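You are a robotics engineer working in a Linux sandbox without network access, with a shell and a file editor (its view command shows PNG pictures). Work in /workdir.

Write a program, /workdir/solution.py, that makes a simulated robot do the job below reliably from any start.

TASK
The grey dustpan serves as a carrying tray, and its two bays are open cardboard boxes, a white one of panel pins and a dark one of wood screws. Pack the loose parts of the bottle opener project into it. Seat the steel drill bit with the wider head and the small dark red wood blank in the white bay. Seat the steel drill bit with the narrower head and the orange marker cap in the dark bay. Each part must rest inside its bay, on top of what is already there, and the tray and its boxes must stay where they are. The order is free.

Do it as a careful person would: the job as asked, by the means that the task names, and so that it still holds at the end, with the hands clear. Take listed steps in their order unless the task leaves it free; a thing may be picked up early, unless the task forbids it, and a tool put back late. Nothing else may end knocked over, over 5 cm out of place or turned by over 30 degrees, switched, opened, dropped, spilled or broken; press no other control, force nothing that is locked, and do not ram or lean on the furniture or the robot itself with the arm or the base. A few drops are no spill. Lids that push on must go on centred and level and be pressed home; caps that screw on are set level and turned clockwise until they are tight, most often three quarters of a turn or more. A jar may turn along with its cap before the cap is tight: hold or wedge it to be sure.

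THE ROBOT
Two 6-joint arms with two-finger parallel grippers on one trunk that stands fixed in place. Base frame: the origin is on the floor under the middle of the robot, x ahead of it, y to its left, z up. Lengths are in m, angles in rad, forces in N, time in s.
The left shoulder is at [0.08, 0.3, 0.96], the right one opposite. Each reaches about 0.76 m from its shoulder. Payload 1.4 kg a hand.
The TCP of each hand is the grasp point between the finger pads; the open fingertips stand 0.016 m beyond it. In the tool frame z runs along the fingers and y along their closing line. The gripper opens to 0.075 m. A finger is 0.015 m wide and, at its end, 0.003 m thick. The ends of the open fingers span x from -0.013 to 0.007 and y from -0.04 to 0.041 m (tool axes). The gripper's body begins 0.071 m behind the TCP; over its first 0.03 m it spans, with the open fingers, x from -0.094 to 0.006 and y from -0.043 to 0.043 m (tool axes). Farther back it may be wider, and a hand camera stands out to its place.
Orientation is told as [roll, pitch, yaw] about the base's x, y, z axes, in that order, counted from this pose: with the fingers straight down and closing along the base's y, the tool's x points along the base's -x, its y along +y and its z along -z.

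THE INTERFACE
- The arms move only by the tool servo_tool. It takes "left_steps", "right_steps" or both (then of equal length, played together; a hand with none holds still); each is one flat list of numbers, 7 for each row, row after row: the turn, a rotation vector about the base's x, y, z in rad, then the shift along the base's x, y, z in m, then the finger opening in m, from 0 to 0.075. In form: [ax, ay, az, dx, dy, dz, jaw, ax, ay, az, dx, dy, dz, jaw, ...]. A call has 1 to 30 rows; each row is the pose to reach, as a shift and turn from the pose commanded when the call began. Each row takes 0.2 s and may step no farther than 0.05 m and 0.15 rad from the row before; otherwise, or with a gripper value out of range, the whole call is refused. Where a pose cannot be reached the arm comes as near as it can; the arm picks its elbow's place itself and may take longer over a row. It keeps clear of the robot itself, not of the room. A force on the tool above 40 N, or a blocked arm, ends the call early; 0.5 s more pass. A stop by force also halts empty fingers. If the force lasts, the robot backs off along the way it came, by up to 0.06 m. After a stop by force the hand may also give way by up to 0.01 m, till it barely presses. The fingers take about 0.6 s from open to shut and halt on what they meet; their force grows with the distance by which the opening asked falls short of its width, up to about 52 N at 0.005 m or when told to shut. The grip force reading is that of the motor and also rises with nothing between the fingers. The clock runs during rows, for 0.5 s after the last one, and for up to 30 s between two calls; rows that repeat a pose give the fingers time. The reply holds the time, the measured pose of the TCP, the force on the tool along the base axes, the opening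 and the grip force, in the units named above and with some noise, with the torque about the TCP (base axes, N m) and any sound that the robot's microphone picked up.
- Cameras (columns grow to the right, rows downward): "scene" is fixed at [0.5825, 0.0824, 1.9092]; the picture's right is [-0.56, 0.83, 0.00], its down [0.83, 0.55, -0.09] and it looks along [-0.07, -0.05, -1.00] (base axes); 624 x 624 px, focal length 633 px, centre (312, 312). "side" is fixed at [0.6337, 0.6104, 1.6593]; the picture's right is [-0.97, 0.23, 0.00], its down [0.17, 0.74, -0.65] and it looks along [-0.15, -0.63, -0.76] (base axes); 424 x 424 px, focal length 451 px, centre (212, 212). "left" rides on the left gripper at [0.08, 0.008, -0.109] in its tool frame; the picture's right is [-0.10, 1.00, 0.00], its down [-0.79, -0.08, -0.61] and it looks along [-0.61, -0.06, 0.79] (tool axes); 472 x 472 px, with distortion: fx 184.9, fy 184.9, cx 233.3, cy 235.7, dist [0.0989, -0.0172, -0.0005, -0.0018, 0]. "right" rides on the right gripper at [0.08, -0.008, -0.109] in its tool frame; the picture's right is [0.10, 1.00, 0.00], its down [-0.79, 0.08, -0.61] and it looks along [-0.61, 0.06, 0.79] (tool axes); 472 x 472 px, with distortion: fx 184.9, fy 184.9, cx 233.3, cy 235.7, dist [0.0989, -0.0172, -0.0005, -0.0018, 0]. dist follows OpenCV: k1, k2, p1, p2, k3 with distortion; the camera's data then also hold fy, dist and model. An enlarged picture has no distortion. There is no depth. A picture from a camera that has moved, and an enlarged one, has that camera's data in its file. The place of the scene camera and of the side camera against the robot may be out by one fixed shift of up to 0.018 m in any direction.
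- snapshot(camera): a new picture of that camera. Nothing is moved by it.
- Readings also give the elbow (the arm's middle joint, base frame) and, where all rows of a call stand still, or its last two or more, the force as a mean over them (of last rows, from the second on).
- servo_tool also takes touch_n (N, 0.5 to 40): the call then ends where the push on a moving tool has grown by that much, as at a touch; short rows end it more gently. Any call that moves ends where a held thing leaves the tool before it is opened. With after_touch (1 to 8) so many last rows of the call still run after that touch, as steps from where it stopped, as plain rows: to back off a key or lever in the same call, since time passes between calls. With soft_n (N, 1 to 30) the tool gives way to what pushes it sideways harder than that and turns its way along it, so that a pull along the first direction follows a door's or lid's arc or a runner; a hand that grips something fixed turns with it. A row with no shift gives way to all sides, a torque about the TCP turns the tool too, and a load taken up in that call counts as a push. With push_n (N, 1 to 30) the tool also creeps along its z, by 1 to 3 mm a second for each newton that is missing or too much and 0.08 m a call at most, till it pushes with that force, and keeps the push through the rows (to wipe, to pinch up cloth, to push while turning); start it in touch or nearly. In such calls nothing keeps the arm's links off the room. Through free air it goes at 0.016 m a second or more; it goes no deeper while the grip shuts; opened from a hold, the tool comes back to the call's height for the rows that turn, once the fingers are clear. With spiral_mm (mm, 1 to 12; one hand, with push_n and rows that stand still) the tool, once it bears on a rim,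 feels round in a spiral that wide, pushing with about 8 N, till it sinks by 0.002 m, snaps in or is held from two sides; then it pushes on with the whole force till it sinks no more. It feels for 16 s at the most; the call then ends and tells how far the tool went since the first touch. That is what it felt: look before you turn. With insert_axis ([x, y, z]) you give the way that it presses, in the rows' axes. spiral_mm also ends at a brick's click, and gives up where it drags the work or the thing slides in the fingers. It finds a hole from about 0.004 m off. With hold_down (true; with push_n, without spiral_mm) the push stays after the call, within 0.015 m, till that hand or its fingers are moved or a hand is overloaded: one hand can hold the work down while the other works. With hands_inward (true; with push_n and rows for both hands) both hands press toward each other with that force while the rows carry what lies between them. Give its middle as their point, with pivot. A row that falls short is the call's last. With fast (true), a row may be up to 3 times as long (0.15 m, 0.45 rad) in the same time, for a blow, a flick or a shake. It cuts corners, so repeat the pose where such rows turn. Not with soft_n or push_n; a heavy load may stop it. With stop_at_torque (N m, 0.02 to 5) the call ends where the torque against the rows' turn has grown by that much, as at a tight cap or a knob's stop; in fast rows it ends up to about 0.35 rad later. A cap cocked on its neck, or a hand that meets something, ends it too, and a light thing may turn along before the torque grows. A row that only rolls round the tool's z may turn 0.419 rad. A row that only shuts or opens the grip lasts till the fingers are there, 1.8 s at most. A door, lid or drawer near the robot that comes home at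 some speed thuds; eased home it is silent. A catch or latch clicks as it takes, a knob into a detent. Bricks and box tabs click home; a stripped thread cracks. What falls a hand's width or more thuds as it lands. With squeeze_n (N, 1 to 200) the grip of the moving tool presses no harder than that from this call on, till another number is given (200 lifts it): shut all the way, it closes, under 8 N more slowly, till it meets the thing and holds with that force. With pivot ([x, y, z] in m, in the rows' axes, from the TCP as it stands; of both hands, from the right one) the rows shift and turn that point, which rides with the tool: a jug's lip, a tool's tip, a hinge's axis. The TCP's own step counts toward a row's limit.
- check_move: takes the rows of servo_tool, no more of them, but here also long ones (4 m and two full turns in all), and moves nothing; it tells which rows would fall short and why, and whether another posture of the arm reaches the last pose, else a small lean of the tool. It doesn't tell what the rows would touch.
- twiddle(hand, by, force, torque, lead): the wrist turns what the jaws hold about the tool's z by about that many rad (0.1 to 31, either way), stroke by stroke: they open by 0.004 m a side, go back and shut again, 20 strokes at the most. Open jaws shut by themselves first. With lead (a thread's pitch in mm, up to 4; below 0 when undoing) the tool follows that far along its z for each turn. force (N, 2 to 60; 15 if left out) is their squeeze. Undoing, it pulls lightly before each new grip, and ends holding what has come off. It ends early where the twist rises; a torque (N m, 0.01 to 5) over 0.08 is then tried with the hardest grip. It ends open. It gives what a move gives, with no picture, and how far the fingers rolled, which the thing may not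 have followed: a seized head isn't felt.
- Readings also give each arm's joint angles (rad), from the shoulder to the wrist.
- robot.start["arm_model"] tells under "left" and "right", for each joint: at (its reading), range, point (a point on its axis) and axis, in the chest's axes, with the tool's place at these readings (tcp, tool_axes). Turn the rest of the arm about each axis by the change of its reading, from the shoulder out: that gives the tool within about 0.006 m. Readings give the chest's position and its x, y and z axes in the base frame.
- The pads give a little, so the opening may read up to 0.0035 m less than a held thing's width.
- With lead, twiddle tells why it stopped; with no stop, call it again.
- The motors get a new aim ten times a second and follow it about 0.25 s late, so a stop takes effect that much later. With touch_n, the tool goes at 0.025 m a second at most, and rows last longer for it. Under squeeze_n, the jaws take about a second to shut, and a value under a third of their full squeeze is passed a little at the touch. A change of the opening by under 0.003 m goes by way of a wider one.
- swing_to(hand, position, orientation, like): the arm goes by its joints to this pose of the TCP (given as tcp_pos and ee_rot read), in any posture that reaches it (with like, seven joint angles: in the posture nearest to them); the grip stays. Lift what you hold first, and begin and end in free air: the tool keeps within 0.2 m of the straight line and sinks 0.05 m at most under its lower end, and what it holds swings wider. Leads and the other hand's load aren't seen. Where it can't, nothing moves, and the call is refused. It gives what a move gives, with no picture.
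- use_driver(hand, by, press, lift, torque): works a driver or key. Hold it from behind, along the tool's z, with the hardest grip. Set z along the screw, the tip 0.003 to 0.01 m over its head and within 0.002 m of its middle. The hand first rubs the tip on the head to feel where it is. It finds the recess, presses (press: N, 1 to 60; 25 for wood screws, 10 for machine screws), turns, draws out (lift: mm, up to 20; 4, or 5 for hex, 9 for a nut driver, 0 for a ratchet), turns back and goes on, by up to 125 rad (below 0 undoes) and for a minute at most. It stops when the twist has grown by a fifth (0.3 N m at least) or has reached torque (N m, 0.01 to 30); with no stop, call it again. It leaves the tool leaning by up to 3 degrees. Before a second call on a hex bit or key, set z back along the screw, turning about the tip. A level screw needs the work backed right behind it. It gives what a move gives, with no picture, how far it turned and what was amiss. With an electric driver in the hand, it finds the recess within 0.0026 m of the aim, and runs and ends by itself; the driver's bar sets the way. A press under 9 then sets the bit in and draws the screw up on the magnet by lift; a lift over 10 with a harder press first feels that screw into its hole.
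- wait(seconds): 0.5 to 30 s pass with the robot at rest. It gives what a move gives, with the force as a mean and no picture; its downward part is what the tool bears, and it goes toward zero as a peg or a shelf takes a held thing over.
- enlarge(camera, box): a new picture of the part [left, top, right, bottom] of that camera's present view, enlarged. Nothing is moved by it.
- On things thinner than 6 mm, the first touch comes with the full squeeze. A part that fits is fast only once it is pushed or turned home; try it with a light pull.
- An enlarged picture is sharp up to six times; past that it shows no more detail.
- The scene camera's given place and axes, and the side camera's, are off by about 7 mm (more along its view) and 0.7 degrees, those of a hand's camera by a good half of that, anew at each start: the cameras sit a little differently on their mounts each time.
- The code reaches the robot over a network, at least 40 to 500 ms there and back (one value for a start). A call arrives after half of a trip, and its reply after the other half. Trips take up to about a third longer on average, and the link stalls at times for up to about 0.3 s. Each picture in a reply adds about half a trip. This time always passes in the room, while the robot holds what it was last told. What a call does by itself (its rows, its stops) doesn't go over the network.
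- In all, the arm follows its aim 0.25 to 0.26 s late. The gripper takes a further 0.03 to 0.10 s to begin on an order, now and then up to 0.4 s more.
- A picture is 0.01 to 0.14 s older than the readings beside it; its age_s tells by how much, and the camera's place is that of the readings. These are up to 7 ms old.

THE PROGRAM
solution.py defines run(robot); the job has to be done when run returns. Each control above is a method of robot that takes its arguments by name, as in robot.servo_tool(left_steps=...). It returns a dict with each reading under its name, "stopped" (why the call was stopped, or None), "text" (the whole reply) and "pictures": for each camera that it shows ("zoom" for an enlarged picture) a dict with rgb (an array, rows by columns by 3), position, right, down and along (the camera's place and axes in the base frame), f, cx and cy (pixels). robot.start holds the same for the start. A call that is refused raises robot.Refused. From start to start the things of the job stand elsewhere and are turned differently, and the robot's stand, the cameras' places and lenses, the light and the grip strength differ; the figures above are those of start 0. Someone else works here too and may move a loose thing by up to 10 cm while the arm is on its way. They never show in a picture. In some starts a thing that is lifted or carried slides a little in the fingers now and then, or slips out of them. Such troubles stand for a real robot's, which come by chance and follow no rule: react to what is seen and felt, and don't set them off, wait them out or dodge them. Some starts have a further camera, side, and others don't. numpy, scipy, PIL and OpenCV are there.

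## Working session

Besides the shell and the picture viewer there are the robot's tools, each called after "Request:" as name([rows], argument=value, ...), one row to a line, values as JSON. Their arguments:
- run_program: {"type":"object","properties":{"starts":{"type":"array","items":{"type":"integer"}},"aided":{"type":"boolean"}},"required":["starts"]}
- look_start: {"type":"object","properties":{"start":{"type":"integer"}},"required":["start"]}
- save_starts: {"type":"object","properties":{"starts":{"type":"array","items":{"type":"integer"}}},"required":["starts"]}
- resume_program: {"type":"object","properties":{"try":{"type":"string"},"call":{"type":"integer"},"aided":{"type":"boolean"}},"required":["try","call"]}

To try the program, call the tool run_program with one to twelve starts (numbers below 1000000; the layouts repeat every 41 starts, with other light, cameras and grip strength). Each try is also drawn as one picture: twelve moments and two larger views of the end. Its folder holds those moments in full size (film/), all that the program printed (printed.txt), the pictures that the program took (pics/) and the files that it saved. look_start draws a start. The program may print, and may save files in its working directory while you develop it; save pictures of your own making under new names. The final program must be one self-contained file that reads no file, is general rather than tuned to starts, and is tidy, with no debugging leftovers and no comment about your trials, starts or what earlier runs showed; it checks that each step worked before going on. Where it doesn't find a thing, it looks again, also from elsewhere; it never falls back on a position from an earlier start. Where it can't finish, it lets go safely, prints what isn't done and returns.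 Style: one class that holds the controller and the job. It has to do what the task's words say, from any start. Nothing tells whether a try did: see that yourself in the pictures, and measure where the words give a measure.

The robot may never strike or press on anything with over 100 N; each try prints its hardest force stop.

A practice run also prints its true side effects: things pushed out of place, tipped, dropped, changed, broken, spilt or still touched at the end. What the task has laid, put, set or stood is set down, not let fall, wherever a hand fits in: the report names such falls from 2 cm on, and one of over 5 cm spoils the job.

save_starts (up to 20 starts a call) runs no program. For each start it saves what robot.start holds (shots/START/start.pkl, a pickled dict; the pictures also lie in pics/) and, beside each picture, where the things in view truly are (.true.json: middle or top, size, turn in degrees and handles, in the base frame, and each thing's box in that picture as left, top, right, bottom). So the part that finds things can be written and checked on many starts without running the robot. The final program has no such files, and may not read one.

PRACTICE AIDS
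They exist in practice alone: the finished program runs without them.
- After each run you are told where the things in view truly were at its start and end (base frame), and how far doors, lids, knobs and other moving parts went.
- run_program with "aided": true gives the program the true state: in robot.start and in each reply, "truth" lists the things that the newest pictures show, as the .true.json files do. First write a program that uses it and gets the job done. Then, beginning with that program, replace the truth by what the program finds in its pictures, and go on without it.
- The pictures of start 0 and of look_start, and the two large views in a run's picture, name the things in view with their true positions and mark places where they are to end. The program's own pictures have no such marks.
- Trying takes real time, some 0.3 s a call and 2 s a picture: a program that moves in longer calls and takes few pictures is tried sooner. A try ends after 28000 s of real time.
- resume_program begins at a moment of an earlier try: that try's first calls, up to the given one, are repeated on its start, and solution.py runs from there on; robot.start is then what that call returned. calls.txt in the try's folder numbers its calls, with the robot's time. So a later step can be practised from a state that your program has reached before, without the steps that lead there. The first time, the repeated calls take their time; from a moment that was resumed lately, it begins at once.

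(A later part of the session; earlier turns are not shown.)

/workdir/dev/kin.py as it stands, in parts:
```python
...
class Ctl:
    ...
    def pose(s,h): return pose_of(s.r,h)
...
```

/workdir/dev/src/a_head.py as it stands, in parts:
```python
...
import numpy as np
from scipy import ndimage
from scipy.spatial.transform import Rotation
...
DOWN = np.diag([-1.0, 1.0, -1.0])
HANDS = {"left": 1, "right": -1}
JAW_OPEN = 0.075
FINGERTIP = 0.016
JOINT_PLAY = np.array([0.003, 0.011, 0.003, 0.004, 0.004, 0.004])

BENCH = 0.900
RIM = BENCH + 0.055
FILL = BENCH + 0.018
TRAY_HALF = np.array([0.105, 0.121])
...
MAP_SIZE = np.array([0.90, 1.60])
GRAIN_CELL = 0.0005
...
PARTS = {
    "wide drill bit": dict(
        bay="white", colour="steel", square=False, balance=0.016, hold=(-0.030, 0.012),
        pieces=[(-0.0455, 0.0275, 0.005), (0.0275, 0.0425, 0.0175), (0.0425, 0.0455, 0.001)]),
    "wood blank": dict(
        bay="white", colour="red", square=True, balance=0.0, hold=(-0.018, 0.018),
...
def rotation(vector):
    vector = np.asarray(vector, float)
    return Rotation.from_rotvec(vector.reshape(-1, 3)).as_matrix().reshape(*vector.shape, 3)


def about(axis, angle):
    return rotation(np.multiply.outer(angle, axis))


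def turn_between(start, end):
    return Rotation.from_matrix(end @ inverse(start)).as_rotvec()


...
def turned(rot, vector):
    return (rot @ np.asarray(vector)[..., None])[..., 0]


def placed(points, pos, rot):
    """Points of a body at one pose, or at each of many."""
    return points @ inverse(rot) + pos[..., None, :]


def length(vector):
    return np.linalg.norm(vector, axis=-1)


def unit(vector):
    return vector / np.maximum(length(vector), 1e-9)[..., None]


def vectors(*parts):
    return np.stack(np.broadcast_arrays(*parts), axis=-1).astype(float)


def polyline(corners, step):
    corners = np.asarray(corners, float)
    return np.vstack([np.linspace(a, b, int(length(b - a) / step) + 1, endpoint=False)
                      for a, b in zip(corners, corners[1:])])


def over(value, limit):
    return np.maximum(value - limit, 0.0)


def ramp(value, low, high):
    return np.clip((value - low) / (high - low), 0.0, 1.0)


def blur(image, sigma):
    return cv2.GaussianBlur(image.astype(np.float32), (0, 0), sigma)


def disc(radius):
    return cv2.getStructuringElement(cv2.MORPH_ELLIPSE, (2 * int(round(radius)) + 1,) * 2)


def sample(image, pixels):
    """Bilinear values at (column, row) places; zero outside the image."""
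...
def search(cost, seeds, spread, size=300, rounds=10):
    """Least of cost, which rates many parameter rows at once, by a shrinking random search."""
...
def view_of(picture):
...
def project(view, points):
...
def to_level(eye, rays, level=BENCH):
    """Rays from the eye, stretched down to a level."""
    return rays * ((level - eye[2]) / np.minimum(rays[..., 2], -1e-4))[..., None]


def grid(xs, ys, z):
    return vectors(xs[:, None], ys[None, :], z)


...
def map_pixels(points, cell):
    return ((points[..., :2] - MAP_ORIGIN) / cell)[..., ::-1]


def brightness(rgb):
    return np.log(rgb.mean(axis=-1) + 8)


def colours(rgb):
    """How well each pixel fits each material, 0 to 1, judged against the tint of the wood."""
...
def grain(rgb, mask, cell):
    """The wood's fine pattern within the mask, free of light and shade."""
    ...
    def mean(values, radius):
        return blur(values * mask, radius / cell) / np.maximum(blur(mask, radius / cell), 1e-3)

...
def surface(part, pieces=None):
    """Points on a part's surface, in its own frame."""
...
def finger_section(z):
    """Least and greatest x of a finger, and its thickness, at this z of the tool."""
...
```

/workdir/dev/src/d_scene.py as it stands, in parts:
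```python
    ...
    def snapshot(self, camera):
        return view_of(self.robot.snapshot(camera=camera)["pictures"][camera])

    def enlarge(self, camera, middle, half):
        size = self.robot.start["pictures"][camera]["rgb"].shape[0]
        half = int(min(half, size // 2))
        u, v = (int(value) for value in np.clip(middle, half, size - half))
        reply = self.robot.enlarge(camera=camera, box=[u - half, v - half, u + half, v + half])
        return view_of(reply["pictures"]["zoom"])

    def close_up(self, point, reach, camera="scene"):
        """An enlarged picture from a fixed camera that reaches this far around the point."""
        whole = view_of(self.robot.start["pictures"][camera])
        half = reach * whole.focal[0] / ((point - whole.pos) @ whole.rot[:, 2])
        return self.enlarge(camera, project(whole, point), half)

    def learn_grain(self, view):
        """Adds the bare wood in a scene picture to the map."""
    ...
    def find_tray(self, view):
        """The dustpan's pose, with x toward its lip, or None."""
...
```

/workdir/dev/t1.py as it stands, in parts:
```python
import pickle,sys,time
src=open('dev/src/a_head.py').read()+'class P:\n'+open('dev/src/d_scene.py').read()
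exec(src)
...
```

View /workdir/dev/t.png

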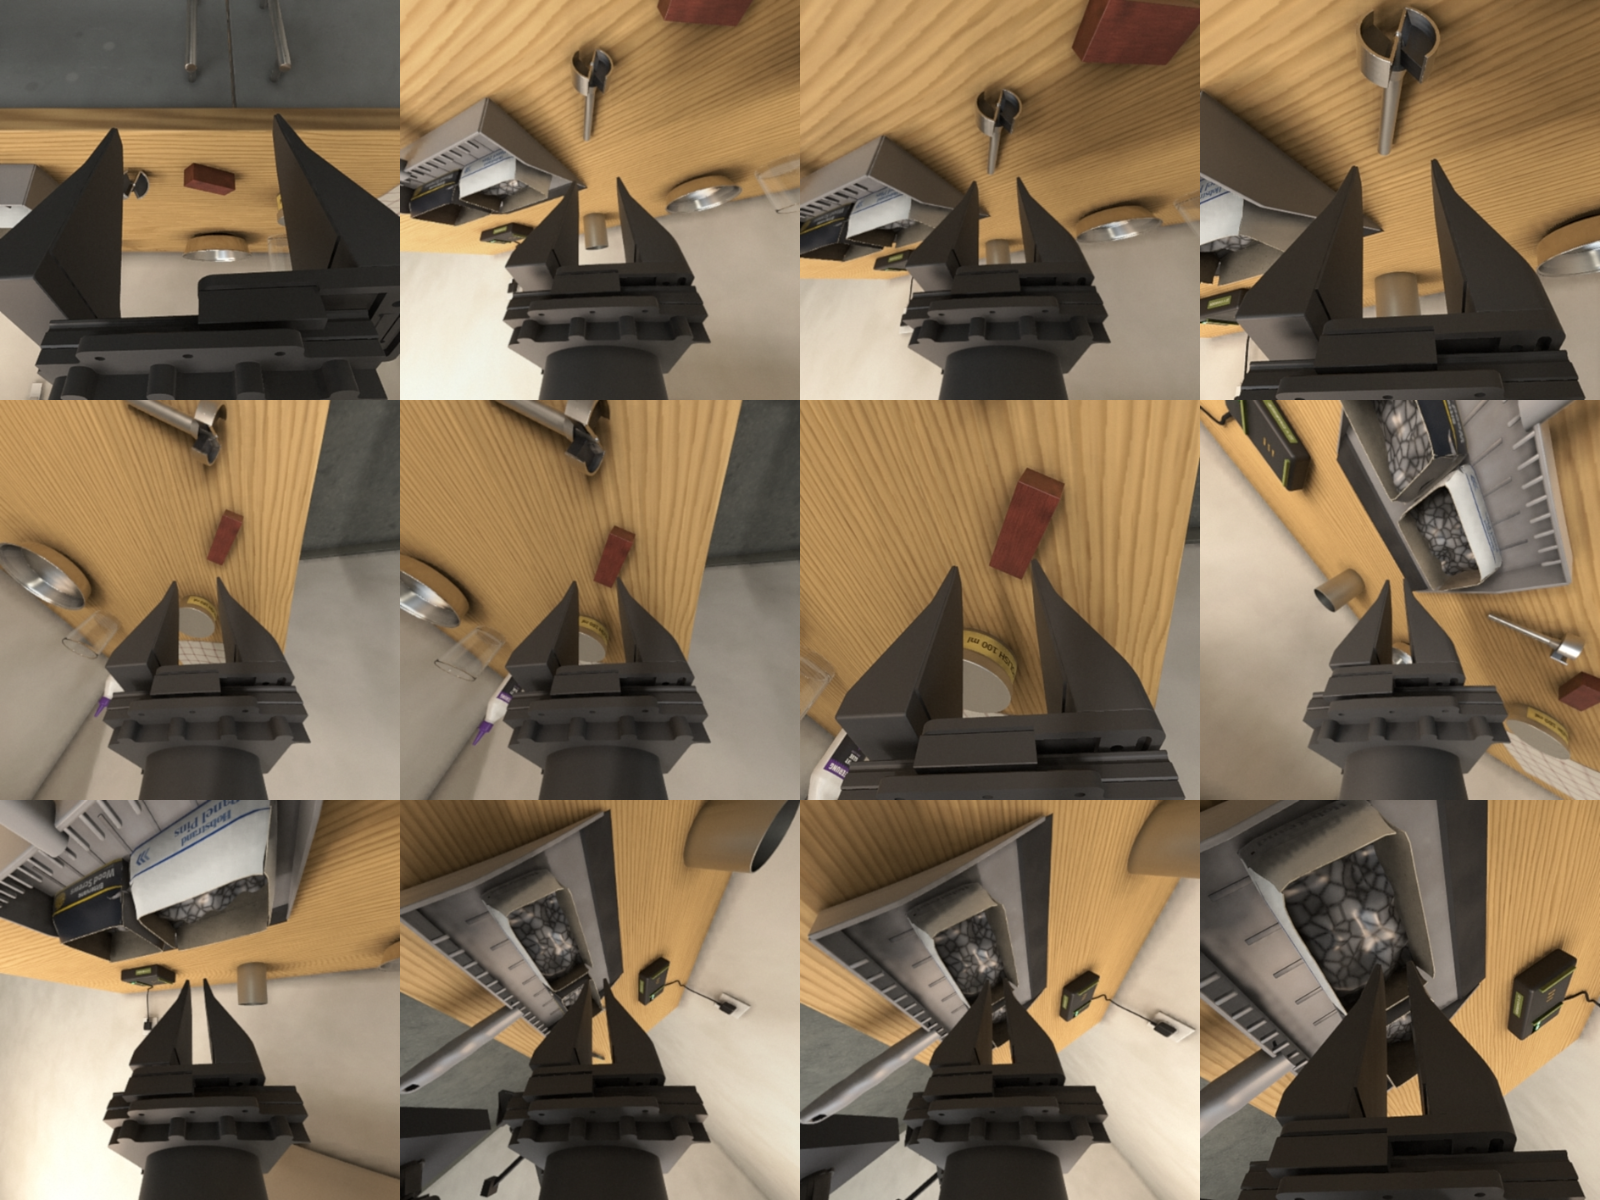

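```bash
cd /workdir && python3 - <<'E'
import re
p='dev/src/a_head.py'; s=open(p).read()
s=s.replace('''JOINT_PLAY = np.array([0.003, 0.011, 0.003, 0.004, 0.004, 0.004])
''','''
# Joints, in order: heading, shoulder, elbow bend, wrist pitch, wrist swing, roll.
SHOULDER_OUT, UPPER_ARM, FOREARM, WRIST = 0.020, 0.264, 0.2523, 0.074
FOREARM_KINK = 0.24
WRIST_TO_TCP = np.array([0.044, 0.0, 0.166])
RAISE = np.array([0.0, -1.0, 0.0, 0.0, 0.0, 0.0])
JOINT_LOW = np.array([-1.5, -0.6, 0.22, -1.5, -1.5, -2.03])
JOINT_HIGH = np.array([1.5, 2.0, 2.6, 1.52, 1.5, 2.03])
JOINT_RESERVE = np.array([0.1, 0.1, 0.12, 0.05, 0.2, 0.08])
JOINT_PLAY = np.array([0.003, 0.011, 0.003, 0.004, 0.004, 0.004])
''')
s+='''

def gripper_points(opening):
    """Points on the edges of the fingers, the gripper's body and its camera, in the tool frame."""
    z = np.r_[np.arange(FINGERTIP, -0.04, -0.004), -0.044, -0.050, -0.056]
    back, front, thick = finger_section(z)
    edges = (front, 0), (front, thick), (back, 0), (back, thick * (1 + 0.4 * ramp(z, 0, -0.055)))
    points = [vectors(x, side * (opening / 2 + y), z) for side in (-1, 1) for x, y in edges]
    rails = polyline([[0.009, 0.05, 0], [-0.097, 0.05, 0], [-0.097, -0.05, 0], [0.009, -0.05, 0],
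                      [0.009, 0.05, 0]], 0.015)
    motor = about(Z, np.arange(10) * np.pi / 5) @ (0.033 * X) - WRIST_TO_TCP[0] * X
    camera = np.array([[0.073, 0, -0.122], [0.087, 0, -0.137], [0.102, 0, -0.122],
                       [0.089, 0, -0.107], [0.040, 0, -0.120]])
    return np.vstack(points + [rails - Z * depth for depth in (0.060, 0.087)]
                     + [motor - Z * depth for depth in (0.140, 0.190)]
                     + [camera + Y * y for y in (-0.022, 0.0, 0.022)])


def pose_for(hand, joints):
    heading, shoulder, bend, pitch, swing, roll = np.moveaxis(joints, -1, 0)
    forearm = shoulder + bend
    tilt = forearm + FOREARM_KINK + pitch - np.pi
    out, up = (UPPER_ARM * wave(shoulder) + FOREARM * wave(forearm) - WRIST * wave(tilt)
               for wave in (np.sin, np.cos))
    rot = about(Z, heading) @ about(Y, tilt) @ about(X, swing) @ about(Z, roll) @ DOWN
    wrist = hand.base + turned(about(Z, heading), vectors(SHOULDER_OUT + out, 0, up))
    return wrist + rot @ WRIST_TO_TCP, rot


def joints_for(hand, pos, rot):
    """The joints for a pose; where it is out of reach, the bend is negative."""
    wrist = pos - rot @ WRIST_TO_TCP - hand.base
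    heading = np.arctan2(wrist[..., 1], wrist[..., 0])
    local = about(Z, -heading) @ rot @ DOWN
    tilt = np.arctan2(local[..., 0, 2], local[..., 2, 2])
    out = length(wrist[..., :2]) - SHOULDER_OUT + WRIST * np.sin(tilt)
    up = wrist[..., 2] + WRIST * np.cos(tilt)
    cosine = (out ** 2 + up ** 2 - UPPER_ARM ** 2 - FOREARM ** 2) / (2 * UPPER_ARM * FOREARM)
    bend = np.arccos(np.clip(cosine, -1, 1))
    shoulder = np.arctan2(out, up) - np.arctan2(FOREARM * np.sin(bend),
                                                UPPER_ARM + FOREARM * np.cos(bend))
    return vectors(heading, shoulder, bend - np.sqrt(2 * over(cosine, 1)),
                   tilt + np.pi - shoulder - bend - FOREARM_KINK,
                   -np.arcsin(np.clip(local[..., 1, 2], -1, 1)),
                   np.arctan2(local[..., 1, 0], local[..., 1, 1]))


def strain(joints):
    """How much of its reserve the worst joint uses; over 1 is beyond its range."""
    return 1 - (np.minimum(joints - JOINT_LOW, JOINT_HIGH - joints) / JOINT_RESERVE).min(axis=-1)


def raised(hand, joints, height):
    """The joints with the tool lifted by the shoulder alone, which is all but straight up."""
    lever = length((pose_for(hand, joints)[0] - hand.base)[..., :2]) - SHOULDER_OUT
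    return joints + np.multiply.outer(height / lever, RAISE)


def block(frame, low, high):
    """A solid between two corners, given in the frame of a body."""
    low, high = np.asarray(low, float), np.asarray(high, float)
    return Record(pos=frame.pos + frame.rot @ (low + high) / 2, rot=frame.rot,
                  half=np.abs(high - low) / 2)


def clearance(points, blocks, enough=0.03):
    """The signed distance of each point from the nearest block, up to what is enough."""
    room = np.full(points.shape[:-1], enough).ravel()
    flat = points.reshape(-1, 3).T
    index = np.flatnonzero(flat[2] < RIM + 0.03 + enough)
    flat = np.ascontiguousarray(flat[:, index])
    for solid in blocks:
        beyond = np.abs(solid.rot.T @ flat - (solid.pos @ solid.rot)[:, None]) - solid.half[:, None]
        near = np.flatnonzero(beyond.max(axis=0) < enough)
        beyond = beyond[:, near]
        distance = length(over(beyond, 0).T) + np.minimum(beyond.max(axis=0), 0)
        room[index[near]] = np.minimum(room[index[near]], distance)
    return room.reshape(points.shape[:-1])
'''
open(p,'w').write(s)
E
cat > dev/src/b_arm.py <<'E'


class Packer:
    """The controller of both arms, and the job."""

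    def __init__(self, robot):
        self.robot = robot
        self.hands = [Record(name=name, side=side, jaw=JAW_OPEN, slack=np.zeros(6), load=None)
                      for name, side in HANDS.items()]
        for hand in self.hands:
            pivot, shoulder = np.array(robot.start["arm_model"][hand.name]["point"][:2])
            hand.base = np.r_[pivot[:2], shoulder[2]] + robot.start["chest position"]
            self.read(hand, robot.start)
            view = view_of(robot.start["pictures"][hand.name])
            hand.aim = hand.joints
            hand.eye = (view.pos - hand.pos) @ hand.rot
            hand.eye_rot = hand.rot.T @ view.rot
        self.parts = [Record(name=name, pos=None, rot=None, seated=False, **facts)
                      for name, facts in PARTS.items()]
        self.tray = None
        self.bays = {}
        self.clutter = []
        self.sightings = []
        self.grain_count = np.zeros(np.round(MAP_SIZE / GRAIN_CELL).astype(int), np.float32)
        self.grain_map = np.zeros((*self.grain_count.shape, 4), np.float32)

    # ------------------------------------------------------------------ moving

    @staticmethod
    def read(hand, reply):
        hand.pos = np.array(reply[f"{hand.name}_tcp_pos"])
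        hand.rot = Rotation.from_euler("xyz", reply[f"{hand.name}_ee_rot"]).as_matrix() @ DOWN
        hand.joints = joints_for(hand, hand.pos, hand.rot)
        hand.width = reply[f"{hand.name}_gripper_width"]

    def servo(self, hand, aims):
        """One call with a row for each set of joints; False if it was cut short."""
        start, before = pose_for(hand, hand.aim), hand.joints
        pos, rot = pose_for(hand, aims)
        rows = np.c_[turn_between(start[1], rot), pos - start[0], np.full(len(aims), hand.jaw)]
        reply = self.robot.servo_tool(**{f"{hand.name}_steps": rows.ravel().tolist()})
        self.read(hand, reply)
        hand.slack = np.clip(hand.slack + aims[-1] - hand.aim - (hand.joints - before),
                             -JOINT_PLAY, JOINT_PLAY)
        for step in np.diff(np.vstack([hand.aim, aims]), axis=0) * (len(aims) > 2):
            hand.slack = np.clip(hand.slack + step, -JOINT_PLAY, JOINT_PLAY)
        whole = not reply["stopped"] and not any("out of reach" in key for key in reply)
        hand.aim = aims[-1] if whole else hand.joints
        return whole

    def follow(self, hand, waypoints, pace=1.0):
        """Leads the joints smoothly through the waypoints; False if that was cut short."""
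        waypoints = np.clip(np.atleast_2d(waypoints), JOINT_LOW, JOINT_HIGH)
        path = np.vstack([polyline([hand.aim, *waypoints], 0.01), waypoints[-1]])
        pos, rot = pose_for(hand, path)
        steps = np.maximum(length(np.diff(pos, axis=0)) / 0.025,
                           length(turn_between(rot[:-1], rot[1:])) / 0.09)
        progress = np.r_[0, np.cumsum(steps + 1e-9)] / pace
        eased = np.sin(np.linspace(0, np.pi / 2, int(progress[-1]) + 2)[1:]) ** 2 * progress[-1]
        aims = np.array([np.interp(eased, progress, joint) for joint in path.T]).T
        return all(self.servo(hand, aims[first:first + 30]) for first in range(0, len(aims), 30))

    def settle(self, hand, goal, within=0.001, tries=6):
        """Leads the soft joints on until they read the goal; gives the shift that is left."""
        pos, rot = pose_for(hand, goal)
        for _ in range(tries):
            if length(pos - hand.pos) < within and length(turn_between(hand.rot, rot)) < 0.02:
                break
            miss = goal - hand.joints
            step = (miss + 0.7 * (JOINT_PLAY * np.sign(miss) - hand.slack)) * (np.abs(miss) > 0.001)
            if not self.follow(hand, goal + np.clip(hand.aim + step - goal, -0.06, 0.06), 0.3):
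                break
        return pos - hand.pos

    def set_jaw(self, hand, opening):
        hand.jaw = float(np.clip(opening, 0.0, JAW_OPEN))
        self.servo(hand, np.tile(hand.aim, (3, 1)))

    def travel(self, hand, goal):
        """Goes to the goal by the joints, raised wherever something is in the way."""
        path = np.linspace(hand.aim, goal, 25)
        points = gripper_points(max(hand.jaw, hand.width))
        if hand.load:
            points = np.vstack([points, placed(surface(hand.load), *hand.load.grip)])
        blocks = self.obstacles(hand.load)
        shift, twist = self.offset(hand, goal)
        heights = np.zeros(len(path))
        for _ in range(30):
            pos, rot = pose_for(hand, raised(hand, path, heights))
            tight = clearance(placed(points, pos + shift, rot @ twist), blocks).min(axis=1) < 0.014
            heights += 0.005 * tight
        heights = ndimage.uniform_filter1d(ndimage.maximum_filter1d(heights, 7), 5)
        return self.follow(hand, [*raised(hand, path, heights), goal])

    def stance(self, hand, pos, roll):
        """The joints that hold the TCP at a place, with the fingers as steep as is easy."""
        heading = np.arctan2(*(pos - hand.base)[1::-1])
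        tilts = np.radians(np.arange(15, 70, 5))
        rot = about(Z, heading) @ about(Y, -tilts) @ about(Z, roll) @ DOWN
        joints = joints_for(hand, np.asarray(pos), rot)
        return joints[np.argmin(over(strain(joints), -1.0))]

    def park(self, hand):
        """Takes the hand out of the scene camera's view of the bench."""
        return self.travel(hand, self.stance(hand, hand.base + [0.22, hand.side * 0.08, 0.05], 0.0))

E
cat > dev/src/c_sight.py <<'E'
    # ------------------------------------------------------------------ where the hands are

    def error_terms(self, hand, joints, at_eye):
        """How the map's and the arms' unknown errors, at their usual size, move the tool."""
        pos, rot = pose_for(hand, joints)
        nudged_pos, nudged_rot = pose_for(hand, joints + 1e-4 * np.eye(6))
        by_joint = np.c_[nudged_pos - pos, turn_between(rot, nudged_rot)].T / 1e-4
        lever = pos - self.tray.pos
        by_map = np.eye(6, 7)
        by_map[:3, 3:] = np.c_[np.cross(np.eye(3), lever).T, lever + at_eye * rot @ hand.eye]
        own = np.c_[by_joint * [0.005, 0.006, 0.006, 0.025, 0.025, 0.06],
                    np.kron(np.diag([0.0015, 0.007]), rot)]
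        terms = np.hstack([by_map * [0.018, 0.018, 0.006, 0.008, 0.008, 0.012, 0.015]]
                          + [own * (hand is other) for other in self.hands])
        return Record(hand=hand, joints=joints, pos=pos, rot=rot, terms=terms)

    def estimate(self, hand, joints, at_eye=False):
        """The tool's pose on the map at these readings, with its covariance."""
        here = self.error_terms(hand, joints, at_eye)
        cases = [here, *self.sightings]
        terms = np.vstack([case.terms for case in cases])
        places = np.array([[*case.joints, 9 * case.hand.side] for case in cases])
        alike = np.exp(-(length(places[:, None] - places) / 0.7) ** 2)
        joint = terms @ terms.T + np.kron(alike, np.diag(np.repeat([0.001, 0.007], 3) ** 2))
        error, doubt = np.zeros(6), joint[:6, :6]
        if self.sightings:
            noise = linalg.block_diag(*(seen.noise for seen in self.sightings))
            gain = np.linalg.solve(joint[6:, 6:] + noise, joint[6:, :6]).T
            error = gain @ np.concatenate([seen.error for seen in self.sightings])
            doubt = doubt - gain @ joint[6:, :6]
        return Record(pos=here.pos + error[:3], rot=rotation(error[3:]) @ here.rot, doubt=doubt)

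    def offset(self, hand, joints):
        """The shift, and the turn in the tool's frame, from the read pose to that on the map."""
        pos, rot = pose_for(hand, joints)
        tool = self.estimate(hand, joints)
        return tool.pos - pos, rot.T @ tool.rot

    def joints_to(self, hand, target):
        """The readings at which the tool has the target's pose on the map."""
        joints = joints_for(hand, target.pos, target.rot)
        for _ in range(3):
            shift, twist = self.offset(hand, np.clip(joints, JOINT_LOW, JOINT_HIGH))
            joints = joints_for(hand, target.pos - shift, target.rot @ twist.T)
        return joints

    def on_map(self, hand, view):
        """Gives a picture that the hand's camera has just taken its pose on the map."""
        tool = self.estimate(hand, hand.joints, at_eye=True)
        view.pos, view.rot = tool.pos + tool.rot @ hand.eye, tool.rot @ hand.eye_rot
        return view

    def finger_view(self, hand, reach):
        """An enlarged picture around the TCP, with its pose in the tool's frame."""
        whole = view_of(self.robot.start["pictures"][hand.name])
        view = self.enlarge(hand.name, whole.centre, reach * whole.focal[0] / length(hand.eye))
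        view.pos, view.rot = hand.eye, hand.eye_rot
        return view

    def find_eye(self, hand):
        """Finds where the camera truly sits, from the outline of the open fingers."""
        view = self.finger_view(hand, 0.08)
        level = brightness(blur(view.rgb, 0.7))
        z = np.arange(FINGERTIP - 0.001, -0.016, -0.0015)
        back, front, thick = finger_section(z)
        edges, normals = [], []
        for side in (-1, 1):
            inner = side * hand.width / 2
            for edge, normal in (
                    (vectors(front, inner + side * thick, z), side * Y),
                    (vectors(back, inner, z), -side * Y),
                    (vectors(0.006, inner + side * np.linspace(0, 0.002, 12), FINGERTIP), Z + X)):
                edges.append(edge)
                normals.append(unit(normal) + 0 * edge)
        edges, normals = np.vstack(edges), np.vstack(normals)

        def cost(gap):
            def rate(trial):
                inner, outer = (sample(level, project(view, edges + way * normals - trial[:, None]))
                                for way in (-gap, gap))
                return np.tanh(inner - outer).mean(axis=1)
            return rate

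        shift, _ = search(cost(0.002), np.zeros(3), 0.006, 600)
        shift, fit = search(cost(0.0005), shift, 0.0015)
        if fit < -0.25:
            hand.eye = hand.eye + shift
        return fit < -0.25

    def sight(self, hand):
        """Matches the grain in the hand's camera to the map; True if that gave its pose."""
        view = self.on_map(hand, self.snapshot(hand.name))
        prior = self.estimate(hand, hand.joints, at_eye=True)
        prior.doubt = prior.doubt + np.diag(np.repeat([0.001, 0.006], 3) ** 2)
        seen = self.grain_seen(view)
        if seen is None:
            return False
        rays = (seen.points - view.pos) @ prior.rot
        order = length(seen.points - seen.middle)
        fits = []
        for fit in self.grain_guesses(hand, prior, seen):
            for radius in (0.06, 0.09, 0.14, 1.0):
                near = np.flatnonzero(order < radius)[:3000]
                fit = self.match_grain(hand, prior, fit, rays[near], seen.values[near], 6)
            fits.append(fit)
        fit = max(fits, key=lambda fit: fit.score)
        fit = self.match_grain(hand, prior, fit, rays, seen.values, 15)
        if fit.score < 0.55:
            return False
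        case = self.error_terms(hand, hand.joints, at_eye=True)
        case.error = np.r_[fit.pos - case.pos, turn_between(case.rot, fit.rot)]
        case.noise = fit.doubt + np.diag(np.repeat([0.0005, 0.003], 3) ** 2)
        self.sightings.append(case)
        return True

    def grain_seen(self, view):
        """The grain that a hand's picture shows sharply and the map holds too, or None."""
        cell = 0.0007
        offsets = np.arange(-0.25, 0.25, cell)
        ground = grid(view.pos[0] + offsets, view.pos[1] + offsets, BENCH)
        pixels = project(view, ground)
        wood = cv2.medianBlur((colours(view.rgb)["wood"] > 0.5).astype(np.uint8), 5)
        across, along = np.gradient(pixels, cell, axis=(0, 1))
        area = np.abs(across[..., 0] * along[..., 1] - across[..., 1] * along[..., 0])
        mask = ((sample(cv2.erode(wood, disc(2), borderValue=0), pixels) > 0.99)
                & (area > 350 * length(along)) & ((ground - view.pos) @ view.rot[:, 2] > 0.02))
        shared = mask & (sample(self.grain_count, map_pixels(ground, GRAIN_CELL)) > 0)
        if shared.sum() * cell ** 2 < 0.003:
            return None
        image = grain(sample(view.rgb, pixels), mask, cell)
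        worth = blur((shared * np.minimum(area / (length(along) + 1), 1000))[::10, ::10], 5)
        chosen = np.random.default_rng(0).permutation(np.flatnonzero(mask))[:12000]
        return Record(image=image, corner=ground[0, 0], cell=cell, eye=view.pos,
                      middle=ground[::10, ::10].reshape(-1, 3)[worth.argmax()],
                      points=ground.reshape(-1, 3)[chosen], values=image.ravel()[chosen])

    def grain_guesses(self, hand, prior, seen):
        """Likely poses of the tool, each slid to where a patch of its grain fits the map best."""
        cell, half = 2 * GRAIN_CELL, 55
        spread = np.sqrt(np.diag(prior.doubt))
        slide = int(min(3 * spread[:2].max() + 0.3 * spread[3:].max(), 0.05) / cell) + 2
        coarse = np.ascontiguousarray(self.grain_map[::2, ::2, 0])
        patch = grid(*[np.arange(-half, half + 1) * cell] * 2, 0)
        count = int(np.clip(spread[3:].max() * 4000, 30, 200))
        errors = np.random.default_rng(0).multivariate_normal(np.zeros(6), prior.doubt, count)
        guesses = []
        for error in errors:
            turn = rotation(error[3:])
            pos, rot = prior.pos + error[2] * Z, turn @ prior.rot
            eye = pos + rot @ hand.eye
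            middle = eye + to_level(eye, turn @ (seen.middle - seen.eye))
            source = seen.eye + to_level(seen.eye, (middle + patch - eye) @ turn)
            pattern = sample(seen.image, (source - seen.corner)[..., 1::-1] / seen.cell)
            around = cv2.getRectSubPix(coarse, (2 * (half + slide) + 1,) * 2,
                                       tuple(map_pixels(middle, cell)))
            score = cv2.matchTemplate(around, pattern, cv2.TM_CCORR)
            score /= np.sqrt((pattern ** 2).sum() * np.count_nonzero(pattern) + 1e-9)
            shift = (np.array(np.unravel_index(score.argmax(), score.shape)) - slide) * cell
            guesses.append(Record(pos=pos + [*shift, 0], rot=rot, score=score.max()))
        return [prior] + sorted(guesses, key=lambda guess: -guess.score)[:3 + count // 20]

    def match_grain(self, hand, prior, start, rays, values, rounds):
        """Refines the tool's pose until the grain along the rays agrees with the map."""
        pos, rot = start.pos, start.rot
        belief = np.linalg.inv(4 * prior.doubt)
        for _ in range(rounds):
            eye = pos + rot @ hand.eye
            reach = to_level(eye, rays @ rot.T)
            found = sample(self.grain_map, map_pixels(eye + reach, GRAIN_CELL))
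            known = found[:, 3] > 0.99
            if known.sum() < 150:
                return Record(pos=pos, rot=rot, score=0.0)
            reach, found, own = reach[known], found[known], values[known]
            slope = np.c_[found[:, 1:3], -(found[:, 1:3] * reach[:, :2]).sum(axis=1) / reach[:, 2]]
            effect = np.c_[slope, np.cross(eye + reach - pos, slope)]
            score = unit(own) @ unit(found[:, 0])
            residue = unit(own) * length(found[:, 0]) / max(score, 0.6) - found[:, 0]
            doubt = np.linalg.inv(effect.T @ effect / 30 + belief)
            step = doubt @ (effect.T @ residue / 30
                            + belief @ np.r_[prior.pos - pos, turn_between(rot, prior.rot)])
            pos, rot = pos + step[:3], rotation(step[3:]) @ rot
        return Record(pos=pos, rot=rot, score=score, doubt=doubt)

E
sed -i 's/^from scipy import ndimage/from scipy import linalg, ndimage/' dev/src/a_head.py
cat > dev/load.py <<'E'
import glob,pickle,sys,time
exec(compile(''.join(open(f).read() for f in sorted(glob.glob('/workdir/dev/src/*.py'))),'/workdir/dev/all.py','exec'))
open('/workdir/dev/all.py','w').write(''.join(open(f).read() for f in sorted(glob.glob('/workdir/dev/src/*.py'))))
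np.set_printoptions(suppress=True,linewidth=200)
mm=lambda v,n=1: np.round(np.asarray(v)*1e3,n)
deg=lambda v,n=1: np.round(np.degrees(v),n)
E
cat > dev/t2.py <<'E'
exec(open('dev/load.py').read())
ims=[];SH=[]
for s in (1,6,7,8,9,11,13,17):
    D=pickle.load(open(f'runs/006_start{s}/log.pkl','rb'));L=D['log']
    p=Packer(Record(start=D['start'])); p.tray=p.find_tray(view_of(L[0]['pic'])); t=time.time()
    for e in L[1:6]: p.learn_grain(view_of(e['pic']))
    print(s,'map %.1fs'%(time.time()-t))
    mg=p.match_grain; last=[None]
    def spy(*a): last[0]=mg(*a); return last[0]
    p.match_grain=spy
    for h,i in zip(p.hands,(6,8)):
        p.read(h,L[i]['r']); z=view_of(L[i]['pic']); v=view_of(L[i+1]['pic'])
        dz=deg(turn_between(z.rot,v.rot)); creep=mm(v.pos-h.pos-h.rot@h.eye)
        p.enlarge=lambda *a: z; p.snapshot=lambda *a: v
        e0=h.eye.copy(); ok=p.find_eye(h); t=time.time(); SH.append(h.eye-e0); r=p.sight(h)
        print('  ',h.name[0],dz,creep,ok,mm(h.eye-e0),r,'%.2f'%last[0].score,mm(p.sightings[-1].error) if r else '','%.1fs'%(time.time()-t),mm(pose_for(h,h.joints)[0]-h.pos))
        z.pos=h.eye; im=np.ascontiguousarray((255*(z.rgb[...,::-1]/255)**.6).astype('u1'))
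        for u in project(z,gripper_points(h.width)): cv2.circle(im,tuple(int(round(x)) for x in u),1,(0,255,0),-1)
        ims.append(cv2.resize(im,(472,472))[60:330])
print(mm(np.mean(SH,0)),mm(np.std(SH,0)))
cv2.imwrite('dev/t.png',np.vstack([np.hstack(ims[i:i+3]) for i in range(0,9,3)]))
E
python3 dev/t2.py
```

```text
1 map 0.8s
   l [-0. -0. -0.] [ 0.9 -1.1  0.4] True [ 0.3 -3.8  7.2] True 0.93 [ -3.4  11.2   1.7  31.   23.5 -22.8] 0.9s [-0.  0.  0.]
   r [0. 0. 0.] [-0.9 -2.2  0. ] True [-3.   3.5  9.5] True 0.96 [-4.1 16.1 -0.1  2.2 58.3 13.6] 0.9s [-0.  0.  0.]
6 map 1.0s
   l [-0.  0. -0.] [-0.5 -1.4 -0.1] True [-6.   1.2 16.8] True 0.95 [ 13.1  13.2   2.5 -31.8  68.3 -13.4] 0.9s [-0.  0.  0.]
   r [-0. -0.  0.] [-1.4  0.1  0.1] True [4.1 1.3 3.7] True 0.91 [  7.6   4.   12.4  -2.3 -30.6 -24.2] 1.1s [-0.  0.  0.]
7 map 0.9s
   l [ 0. -0. -0.] [ 2.1 -0.4  0.5] True [1.1 3.9 6.3] True 0.90 [-31.9   6.8   6.3  18.7 -29.9 -37.1] 1.4s [0. 0. 0.]
   r [-0. -0. -0.] [ 0.9 -2.9  0.4] True [ 4.5 -2.9  0.8] True 0.93 [-41.8   4.   12.2 -33.5 -47.8  43.6] 1.0s [0. 0. 0.]
8 map 0.7s
   l [ 0.  0. -0.] [-0.9 -1.9 -0.4] True [-4.1  1.9  5. ] False 0.33  1.3s [0. 0. 0.]
   r [ 0. -0.  0.] [-1.7  0.8 -0.1] True [ 1.  -1.   7.2] True 0.94 [ -5.    4.3   3.5  -9.5  48.7 -70.4] 1.8s [0. 0. 0.]
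9 map 1.3s
   l [ 0. -0. -0.] [ 2.1 -1.  -0.1] True [-4.6  1.7 19.4] True 0.93 [ -4.5   7.2   8.6  16.3 -70.5 -35. ] 1.1s [-0.  0.  0.]
   r [ 0. -0.  0.] [ 0.3 -2.3  0.5] True [5.1 1.2 4.8] True 0.95 [-11.1   8.8   4.9  -6.5 -16.6 -49.8] 1.0s [0. 0. 0.]
11 map 1.1s
   l [-0. -0.  0.] [ 0.7 -2.4 -0.6] True [ 4.9 -0.3  2. ] True 0.92 [-18.5  14.2   4.6  42.6 -25.6 -87.4] 1.2s [0. 0. 0.]
   r [ 0.  0. -0.] [-2.1 -0.5  0.3] True [-4.1  3.4 11.1] True 0.97 [-17.1  20.4   5.2 -57.6 -12.3   2.4] 1.3s [0. 0. 0.]
13 map 1.0s
   l [ 0. -0. -0.] [-0.4 -2.   0.1] True [12.8  1.8 -2.7] True 0.94 [ -3.5  13.7  10.1   6.  -21.6 -29. ] 1.3s [0. 0. 0.]
   r [-0. -0.  0.] [-1.6  0.5 -0.4] True [-3.5 -1.9  4.3] True 0.96 [ -2.4   5.6   8.4   2.4   6.3 -48.7] 1.3s [0. 0. 0.]
17 map 1.3s
   l [ 0. -0. -0.] [-0.2  1.   0.5] True [-7.  -2.9  0.4] True 0.94 [ 12.2  13.4  12.2   1.3 -79.9  24.1] 1.3s [0. 0. 0.]
   r [0. 0. 0.] [1.4 2.3 0.2] True [-3.5 -0.5  8.1] True 0.89 [ -2.7  17.7   6.6  34.   -3.2 -36.9] 1.3s [0. 0. 0.]
[-0.1  0.4  6.5] [5.2 2.3 5.6]
```

View /workdir/dev/t.png

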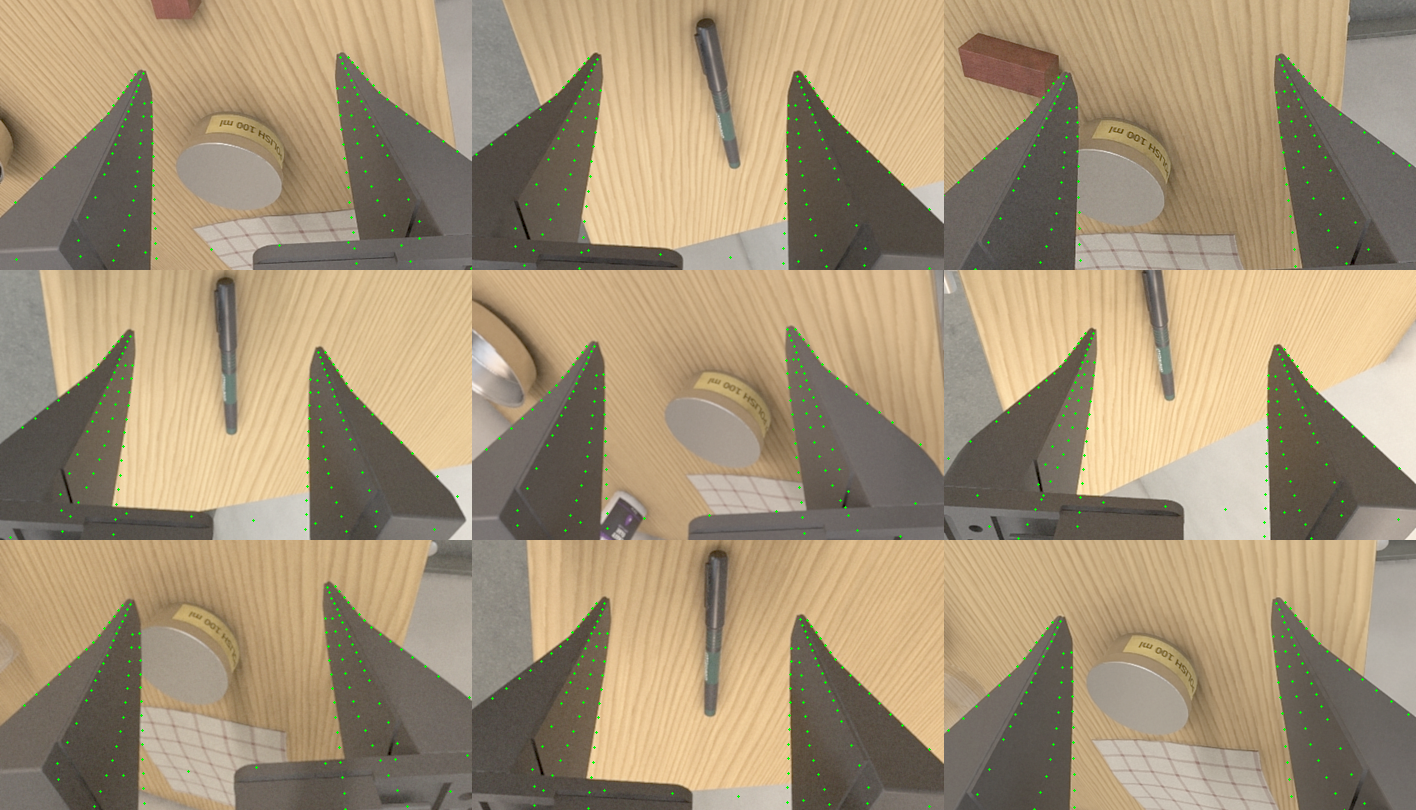

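```bash
cd /workdir && cat > dev/t3.py <<'E'
exec(open('dev/load.py').read())
def tips(z):
    g=blur(z.rgb.mean(-1),.7); H=g.shape[0]
    out=[]
    return out
ims=[]
for s in (2,8):
    D=pickle.load(open(f'runs/005_start{s}/log.pkl','rb'));L=D['log']
    p=Packer(Record(start=D['start']))
    for e in L:
        h=p.hands[e['cam']=='right']; p.read(h,e['r']); z=view_of(e['pic'])
        print(s,e['cam'],e['tag'],h.width,mm(h.eye),mm((z.pos-h.pos)@h.rot),z.focal,z.centre,z.rgb.shape)
for s in (1,6,7,9):
    D=pickle.load(open(f'runs/006_start{s}/log.pkl','rb'));L=D['log']
    p=Packer(Record(start=D['start']))
    for h,i in zip(p.hands,(6,8)):
        p.read(h,L[i]['r']); z=view_of(L[i]['pic']); v=view_of(L[i+1]['pic']); print(s,mm(h.eye),mm((z.pos-h.pos)@h.rot),mm((v.pos-h.pos)@h.rot),h.width,v.focal,z.focal,z.rgb.shape)
        p.enlarge=lambda *a: z; p.find_eye(h); z.pos=h.eye
        row=[]
        for sd in (-1,1):
            ys=sd*np.arange(.024,.056,.00016); zs=np.arange(.022,-.03,-.00016)
            im=sample(z.rgb,project(z,vectors(.007,ys[None,:],zs[:,None])))
            im=np.ascontiguousarray((255*(im[...,::-1]/255)**.5).astype('u1'))
            for P in gripper_points(h.width):
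                Q=z.pos+(P-z.pos)*(.007-z.pos[0])/(P[0]-z.pos[0])
                cv2.circle(im,(int((sd*Q[1]-.024)/.00016),int((.022-Q[2])/.00016)),1,(0,255,0),-1)
            row.append(im)
        ims.append(np.hstack(row))
cv2.imwrite('dev/t.png',np.vstack([np.hstack(ims[i:i+4]) for i in range(0,8,4)]))
E
python3 dev/t3.py
```

```text
2 left open 0.075 [  80.5    8.8 -109.7] [  80.2    8.8 -109.8] [363.7 363.7] [231.6 165.5] (472, 472, 3)
2 left narrow 0.0198 [  80.5    8.8 -109.7] [  80.4    9.1 -109.6] [363.7 363.7] [231.6 165.5] (472, 472, 3)
2 right open 0.075 [  79.4   -8.9 -109.5] [  79.4   -9.2 -109.2] [363.7 363.7] [231.6 165.5] (472, 472, 3)
2 right narrow 0.0198 [  79.4   -8.9 -109.5] [  79.5   -9.1 -109.3] [363.7 363.7] [231.6 165.5] (472, 472, 3)
8 left open 0.0751 [  80.1    6.7 -109.6] [  79.7    6.7 -109.6] [363.7 363.7] [231.6 165.5] (472, 472, 3)
8 left narrow 0.0204 [  80.1    6.7 -109.6] [  80.     6.8 -109.6] [363.7 363.7] [231.6 165.5] (472, 472, 3)
8 right open 0.0751 [  80.6   -6.4 -109.2] [  80.8   -6.3 -109.6] [363.7 363.7] [231.6 165.5] (472, 472, 3)
8 right narrow 0.0204 [  80.6   -6.4 -109.2] [  80.5   -6.2 -109.9] [363.7 363.7] [231.6 165.5] (472, 472, 3)
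1 [  79.2    7.9 -109.5] [  79.9    6.5 -109.4] [  79.9    6.6 -109.6] 0.0749 [184.9 184.9] [363.7 363.7] (472, 472, 3)
1 [  81.5   -8.6 -109.5] [  79.4   -9.2 -109.7] [  79.3   -9.3 -109.7] 0.0749 [184.9 184.9] [363.7 363.7] (472, 472, 3)
6 [  79.8    7.  -109.6] [  81.1    7.4 -109.8] [  81.2    7.4 -109.7] 0.0749 [184.9 184.9] [363.7 363.7] (472, 472, 3)
6 [  80.8   -6.7 -109.3] [  81.1   -8.1 -109.7] [  81.    -8.1 -109.8] 0.0749 [184.9 184.9] [363.7 363.7] (472, 472, 3)
7 [  79.2    9.  -109.7] [  78.9    6.8 -109.3] [  78.9    6.8 -109.3] 0.075 [184.9 184.9] [363.7 363.7] (472, 472, 3)
7 [  80.7   -9.1 -109.6] [  77.8   -8.1 -109. ] [  77.9   -8.  -109.1] 0.075 [184.9 184.9] [363.7 363.7] (472, 472, 3)
9 [  78.9    8.2 -109.8] [  79.7    6.4 -109.5] [  79.6    6.  -109.2] 0.075 [184.9 184.9] [363.7 363.7] (472, 472, 3)
9 [  81.5   -9.3 -109.6] [  79.2   -9.  -109.9] [  79.2   -9.1 -110. ] 0.075 [184.9 184.9] [363.7 363.7] (472, 472, 3)
```

View /workdir/dev/t.png

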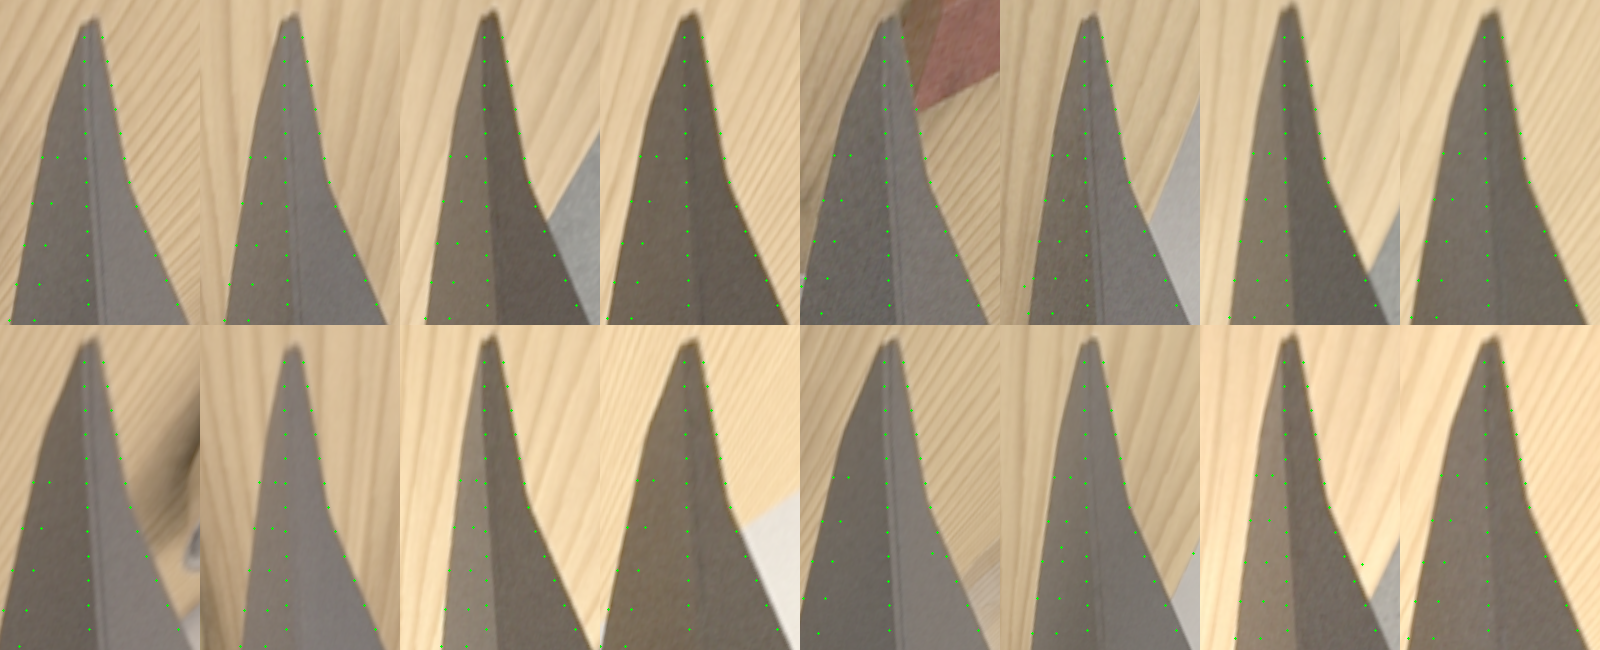

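```bash
cd /workdir && cat > dev/src/e_plan.py <<'E'

    # ------------------------------------------------------------------ planning

    def obstacles(self, without=None):
        """All that stands on the bench, as blocks; the bench's own may be all but touched."""
        bench = Record(pos=BENCH * Z, rot=np.eye(3))
        blocks = [block(bench, [-2, -2, -0.5], [2, 2, -0.002]), *self.clutter]
        if self.tray is None:
            return blocks + [block(bench, [-2, -2, -0.5], [2, 2, 0.065])]
        (a, b), high = TRAY_HALF + 0.002, RIM - BENCH
        blocks += [block(self.tray, [-a, -b, -0.1], [a, b, 0.001]),
                   block(self.tray, [-a - 0.003, -b, 0], [-a + 0.020, b, high + 0.002]),
                   block(self.tray, [-a - 0.135, -0.016, 0], [-a + 0.010, 0.016, high + 0.009])]
        for side in (-1, 1):
            slope = Record(pos=self.tray.pos + self.tray.rot @ [-0.06, side * b, high],
                           rot=self.tray.rot @ about(Y, np.arctan2(high - 0.005, a + 0.06)))
            blocks += [block(self.tray, [-a, side * b, 0], [-0.06, side * (b - 0.007), high]),
                       block(slope, [0, 0, 0], [0.175, -side * 0.007, -0.06])]
        for bay in self.bays.values():
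            (a, b), (c, d) = bay.half, BOX_HALF
            blocks.append(block(bay, [-c, -d, -0.1], [c, d, FILL - RIM]))
            for side in (-1, 1):
                blocks += [block(bay, [side * a, -d, -high], [side * c, d, 0]),
                           block(bay, [-c, side * b, -high], [c, side * d, 0])]
        for part in self.parts:
            if part is not without and part.pos is not None:
                blocks += [block(part, [start, -half, -half], [end, half, half])
                           for start, end, half in part.pieces[:2]]
        return blocks
E
sed -i 's/^TRAY_HALF = .*/&\nBOX_HALF = np.array([0.056, 0.036])/' dev/src/a_head.py
cat > dev/rec.py <<'E'


import pickle as _pk, time as _time, traceback as _tb
np.set_printoptions(suppress=True,linewidth=200)
mm=lambda v,n=1: np.round(np.asarray(v)*1e3,n)
deg=lambda v,n=1: np.round(np.degrees(v),n)
_F=open('dbg.txt','w')
def dbg(*a): print(*a,file=_F,flush=True)
class Rec:
    def __init__(s,robot): s._r=robot; s.start=robot.start; s.Refused=robot.Refused; s.calls=[]; s.truth={t['name']:t for t in robot.start.get('truth') or []}; s.last=robot.start
    def __getattr__(s,name):
        def f(**kw):
            r=getattr(s._r,name)(**kw); s.calls.append((name,kw,{k:v for k,v in r.items() if k!='text'}))
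            for t in r.get('truth') or []: s.truth[t['name']]=t
            if name=='servo_tool':
                s.last=r
                if r['stopped'] or any('reach' in k or 'sound' in k or 'hear' in k for k in r): dbg('   !!',len(s.calls),r['stopped'],{k:v for k,v in r.items() if 'reach' in k or 'sound' in k or 'hear' in k})
            return r
        return f
    def save(s): _pk.dump(dict(start=s.start,calls=s.calls),open('rec.pkl','wb'))
E
cat > dev/x1.py <<'E'
def run(robot):
    R=Rec(robot); p=Packer(R)
    try:
        for h in p.hands: p.park(h)
        p.tray=p.find_tray(p.snapshot('scene'))
        for h in p.hands:
            spot=p.tray.pos+[-.06,h.side*.24,0]
            p.learn_grain(p.close_up(spot,.16))
            for roll in (1.3,-1.3):
                q=p.stance(h,spot+[0,0,.11],roll*h.side); p.travel(h,q); n=len(R.calls); dbg(h.name,mm(h.joints-q)); e=p.settle(h,q); dbg('  ',len(R.calls)-n,mm(e),mm(h.aim-q))
                if roll>0:
                    for w in (.075,.004,.04,.075): p.set_jaw(h,w); p.finger_view(h,.06); dbg('w',h.width)
                dbg(p.sight(h))
                for d in ([.002,0,0],[0,-.003,0],[0,0,-.02],[0,0,-.003],[0,0,.003],[-.002,.002,0]):
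                    a,B=pose_for(h,q); q=joints_for(h,a+d,B); n=len(R.calls); e=p.settle(h,q); dbg('  ',d,len(R.calls)-n,mm(e),mm(h.aim-q))
            p.park(h)
    finally: R.save()
E
cat > dev/mk.sh <<'E'
#!/bin/sh
cd /workdir; cat dev/src/*.py dev/rec.py "$@" > solution.py
E
chmod +x dev/mk.sh; dev/mk.sh dev/x1.py
```

```text
(no output)
```

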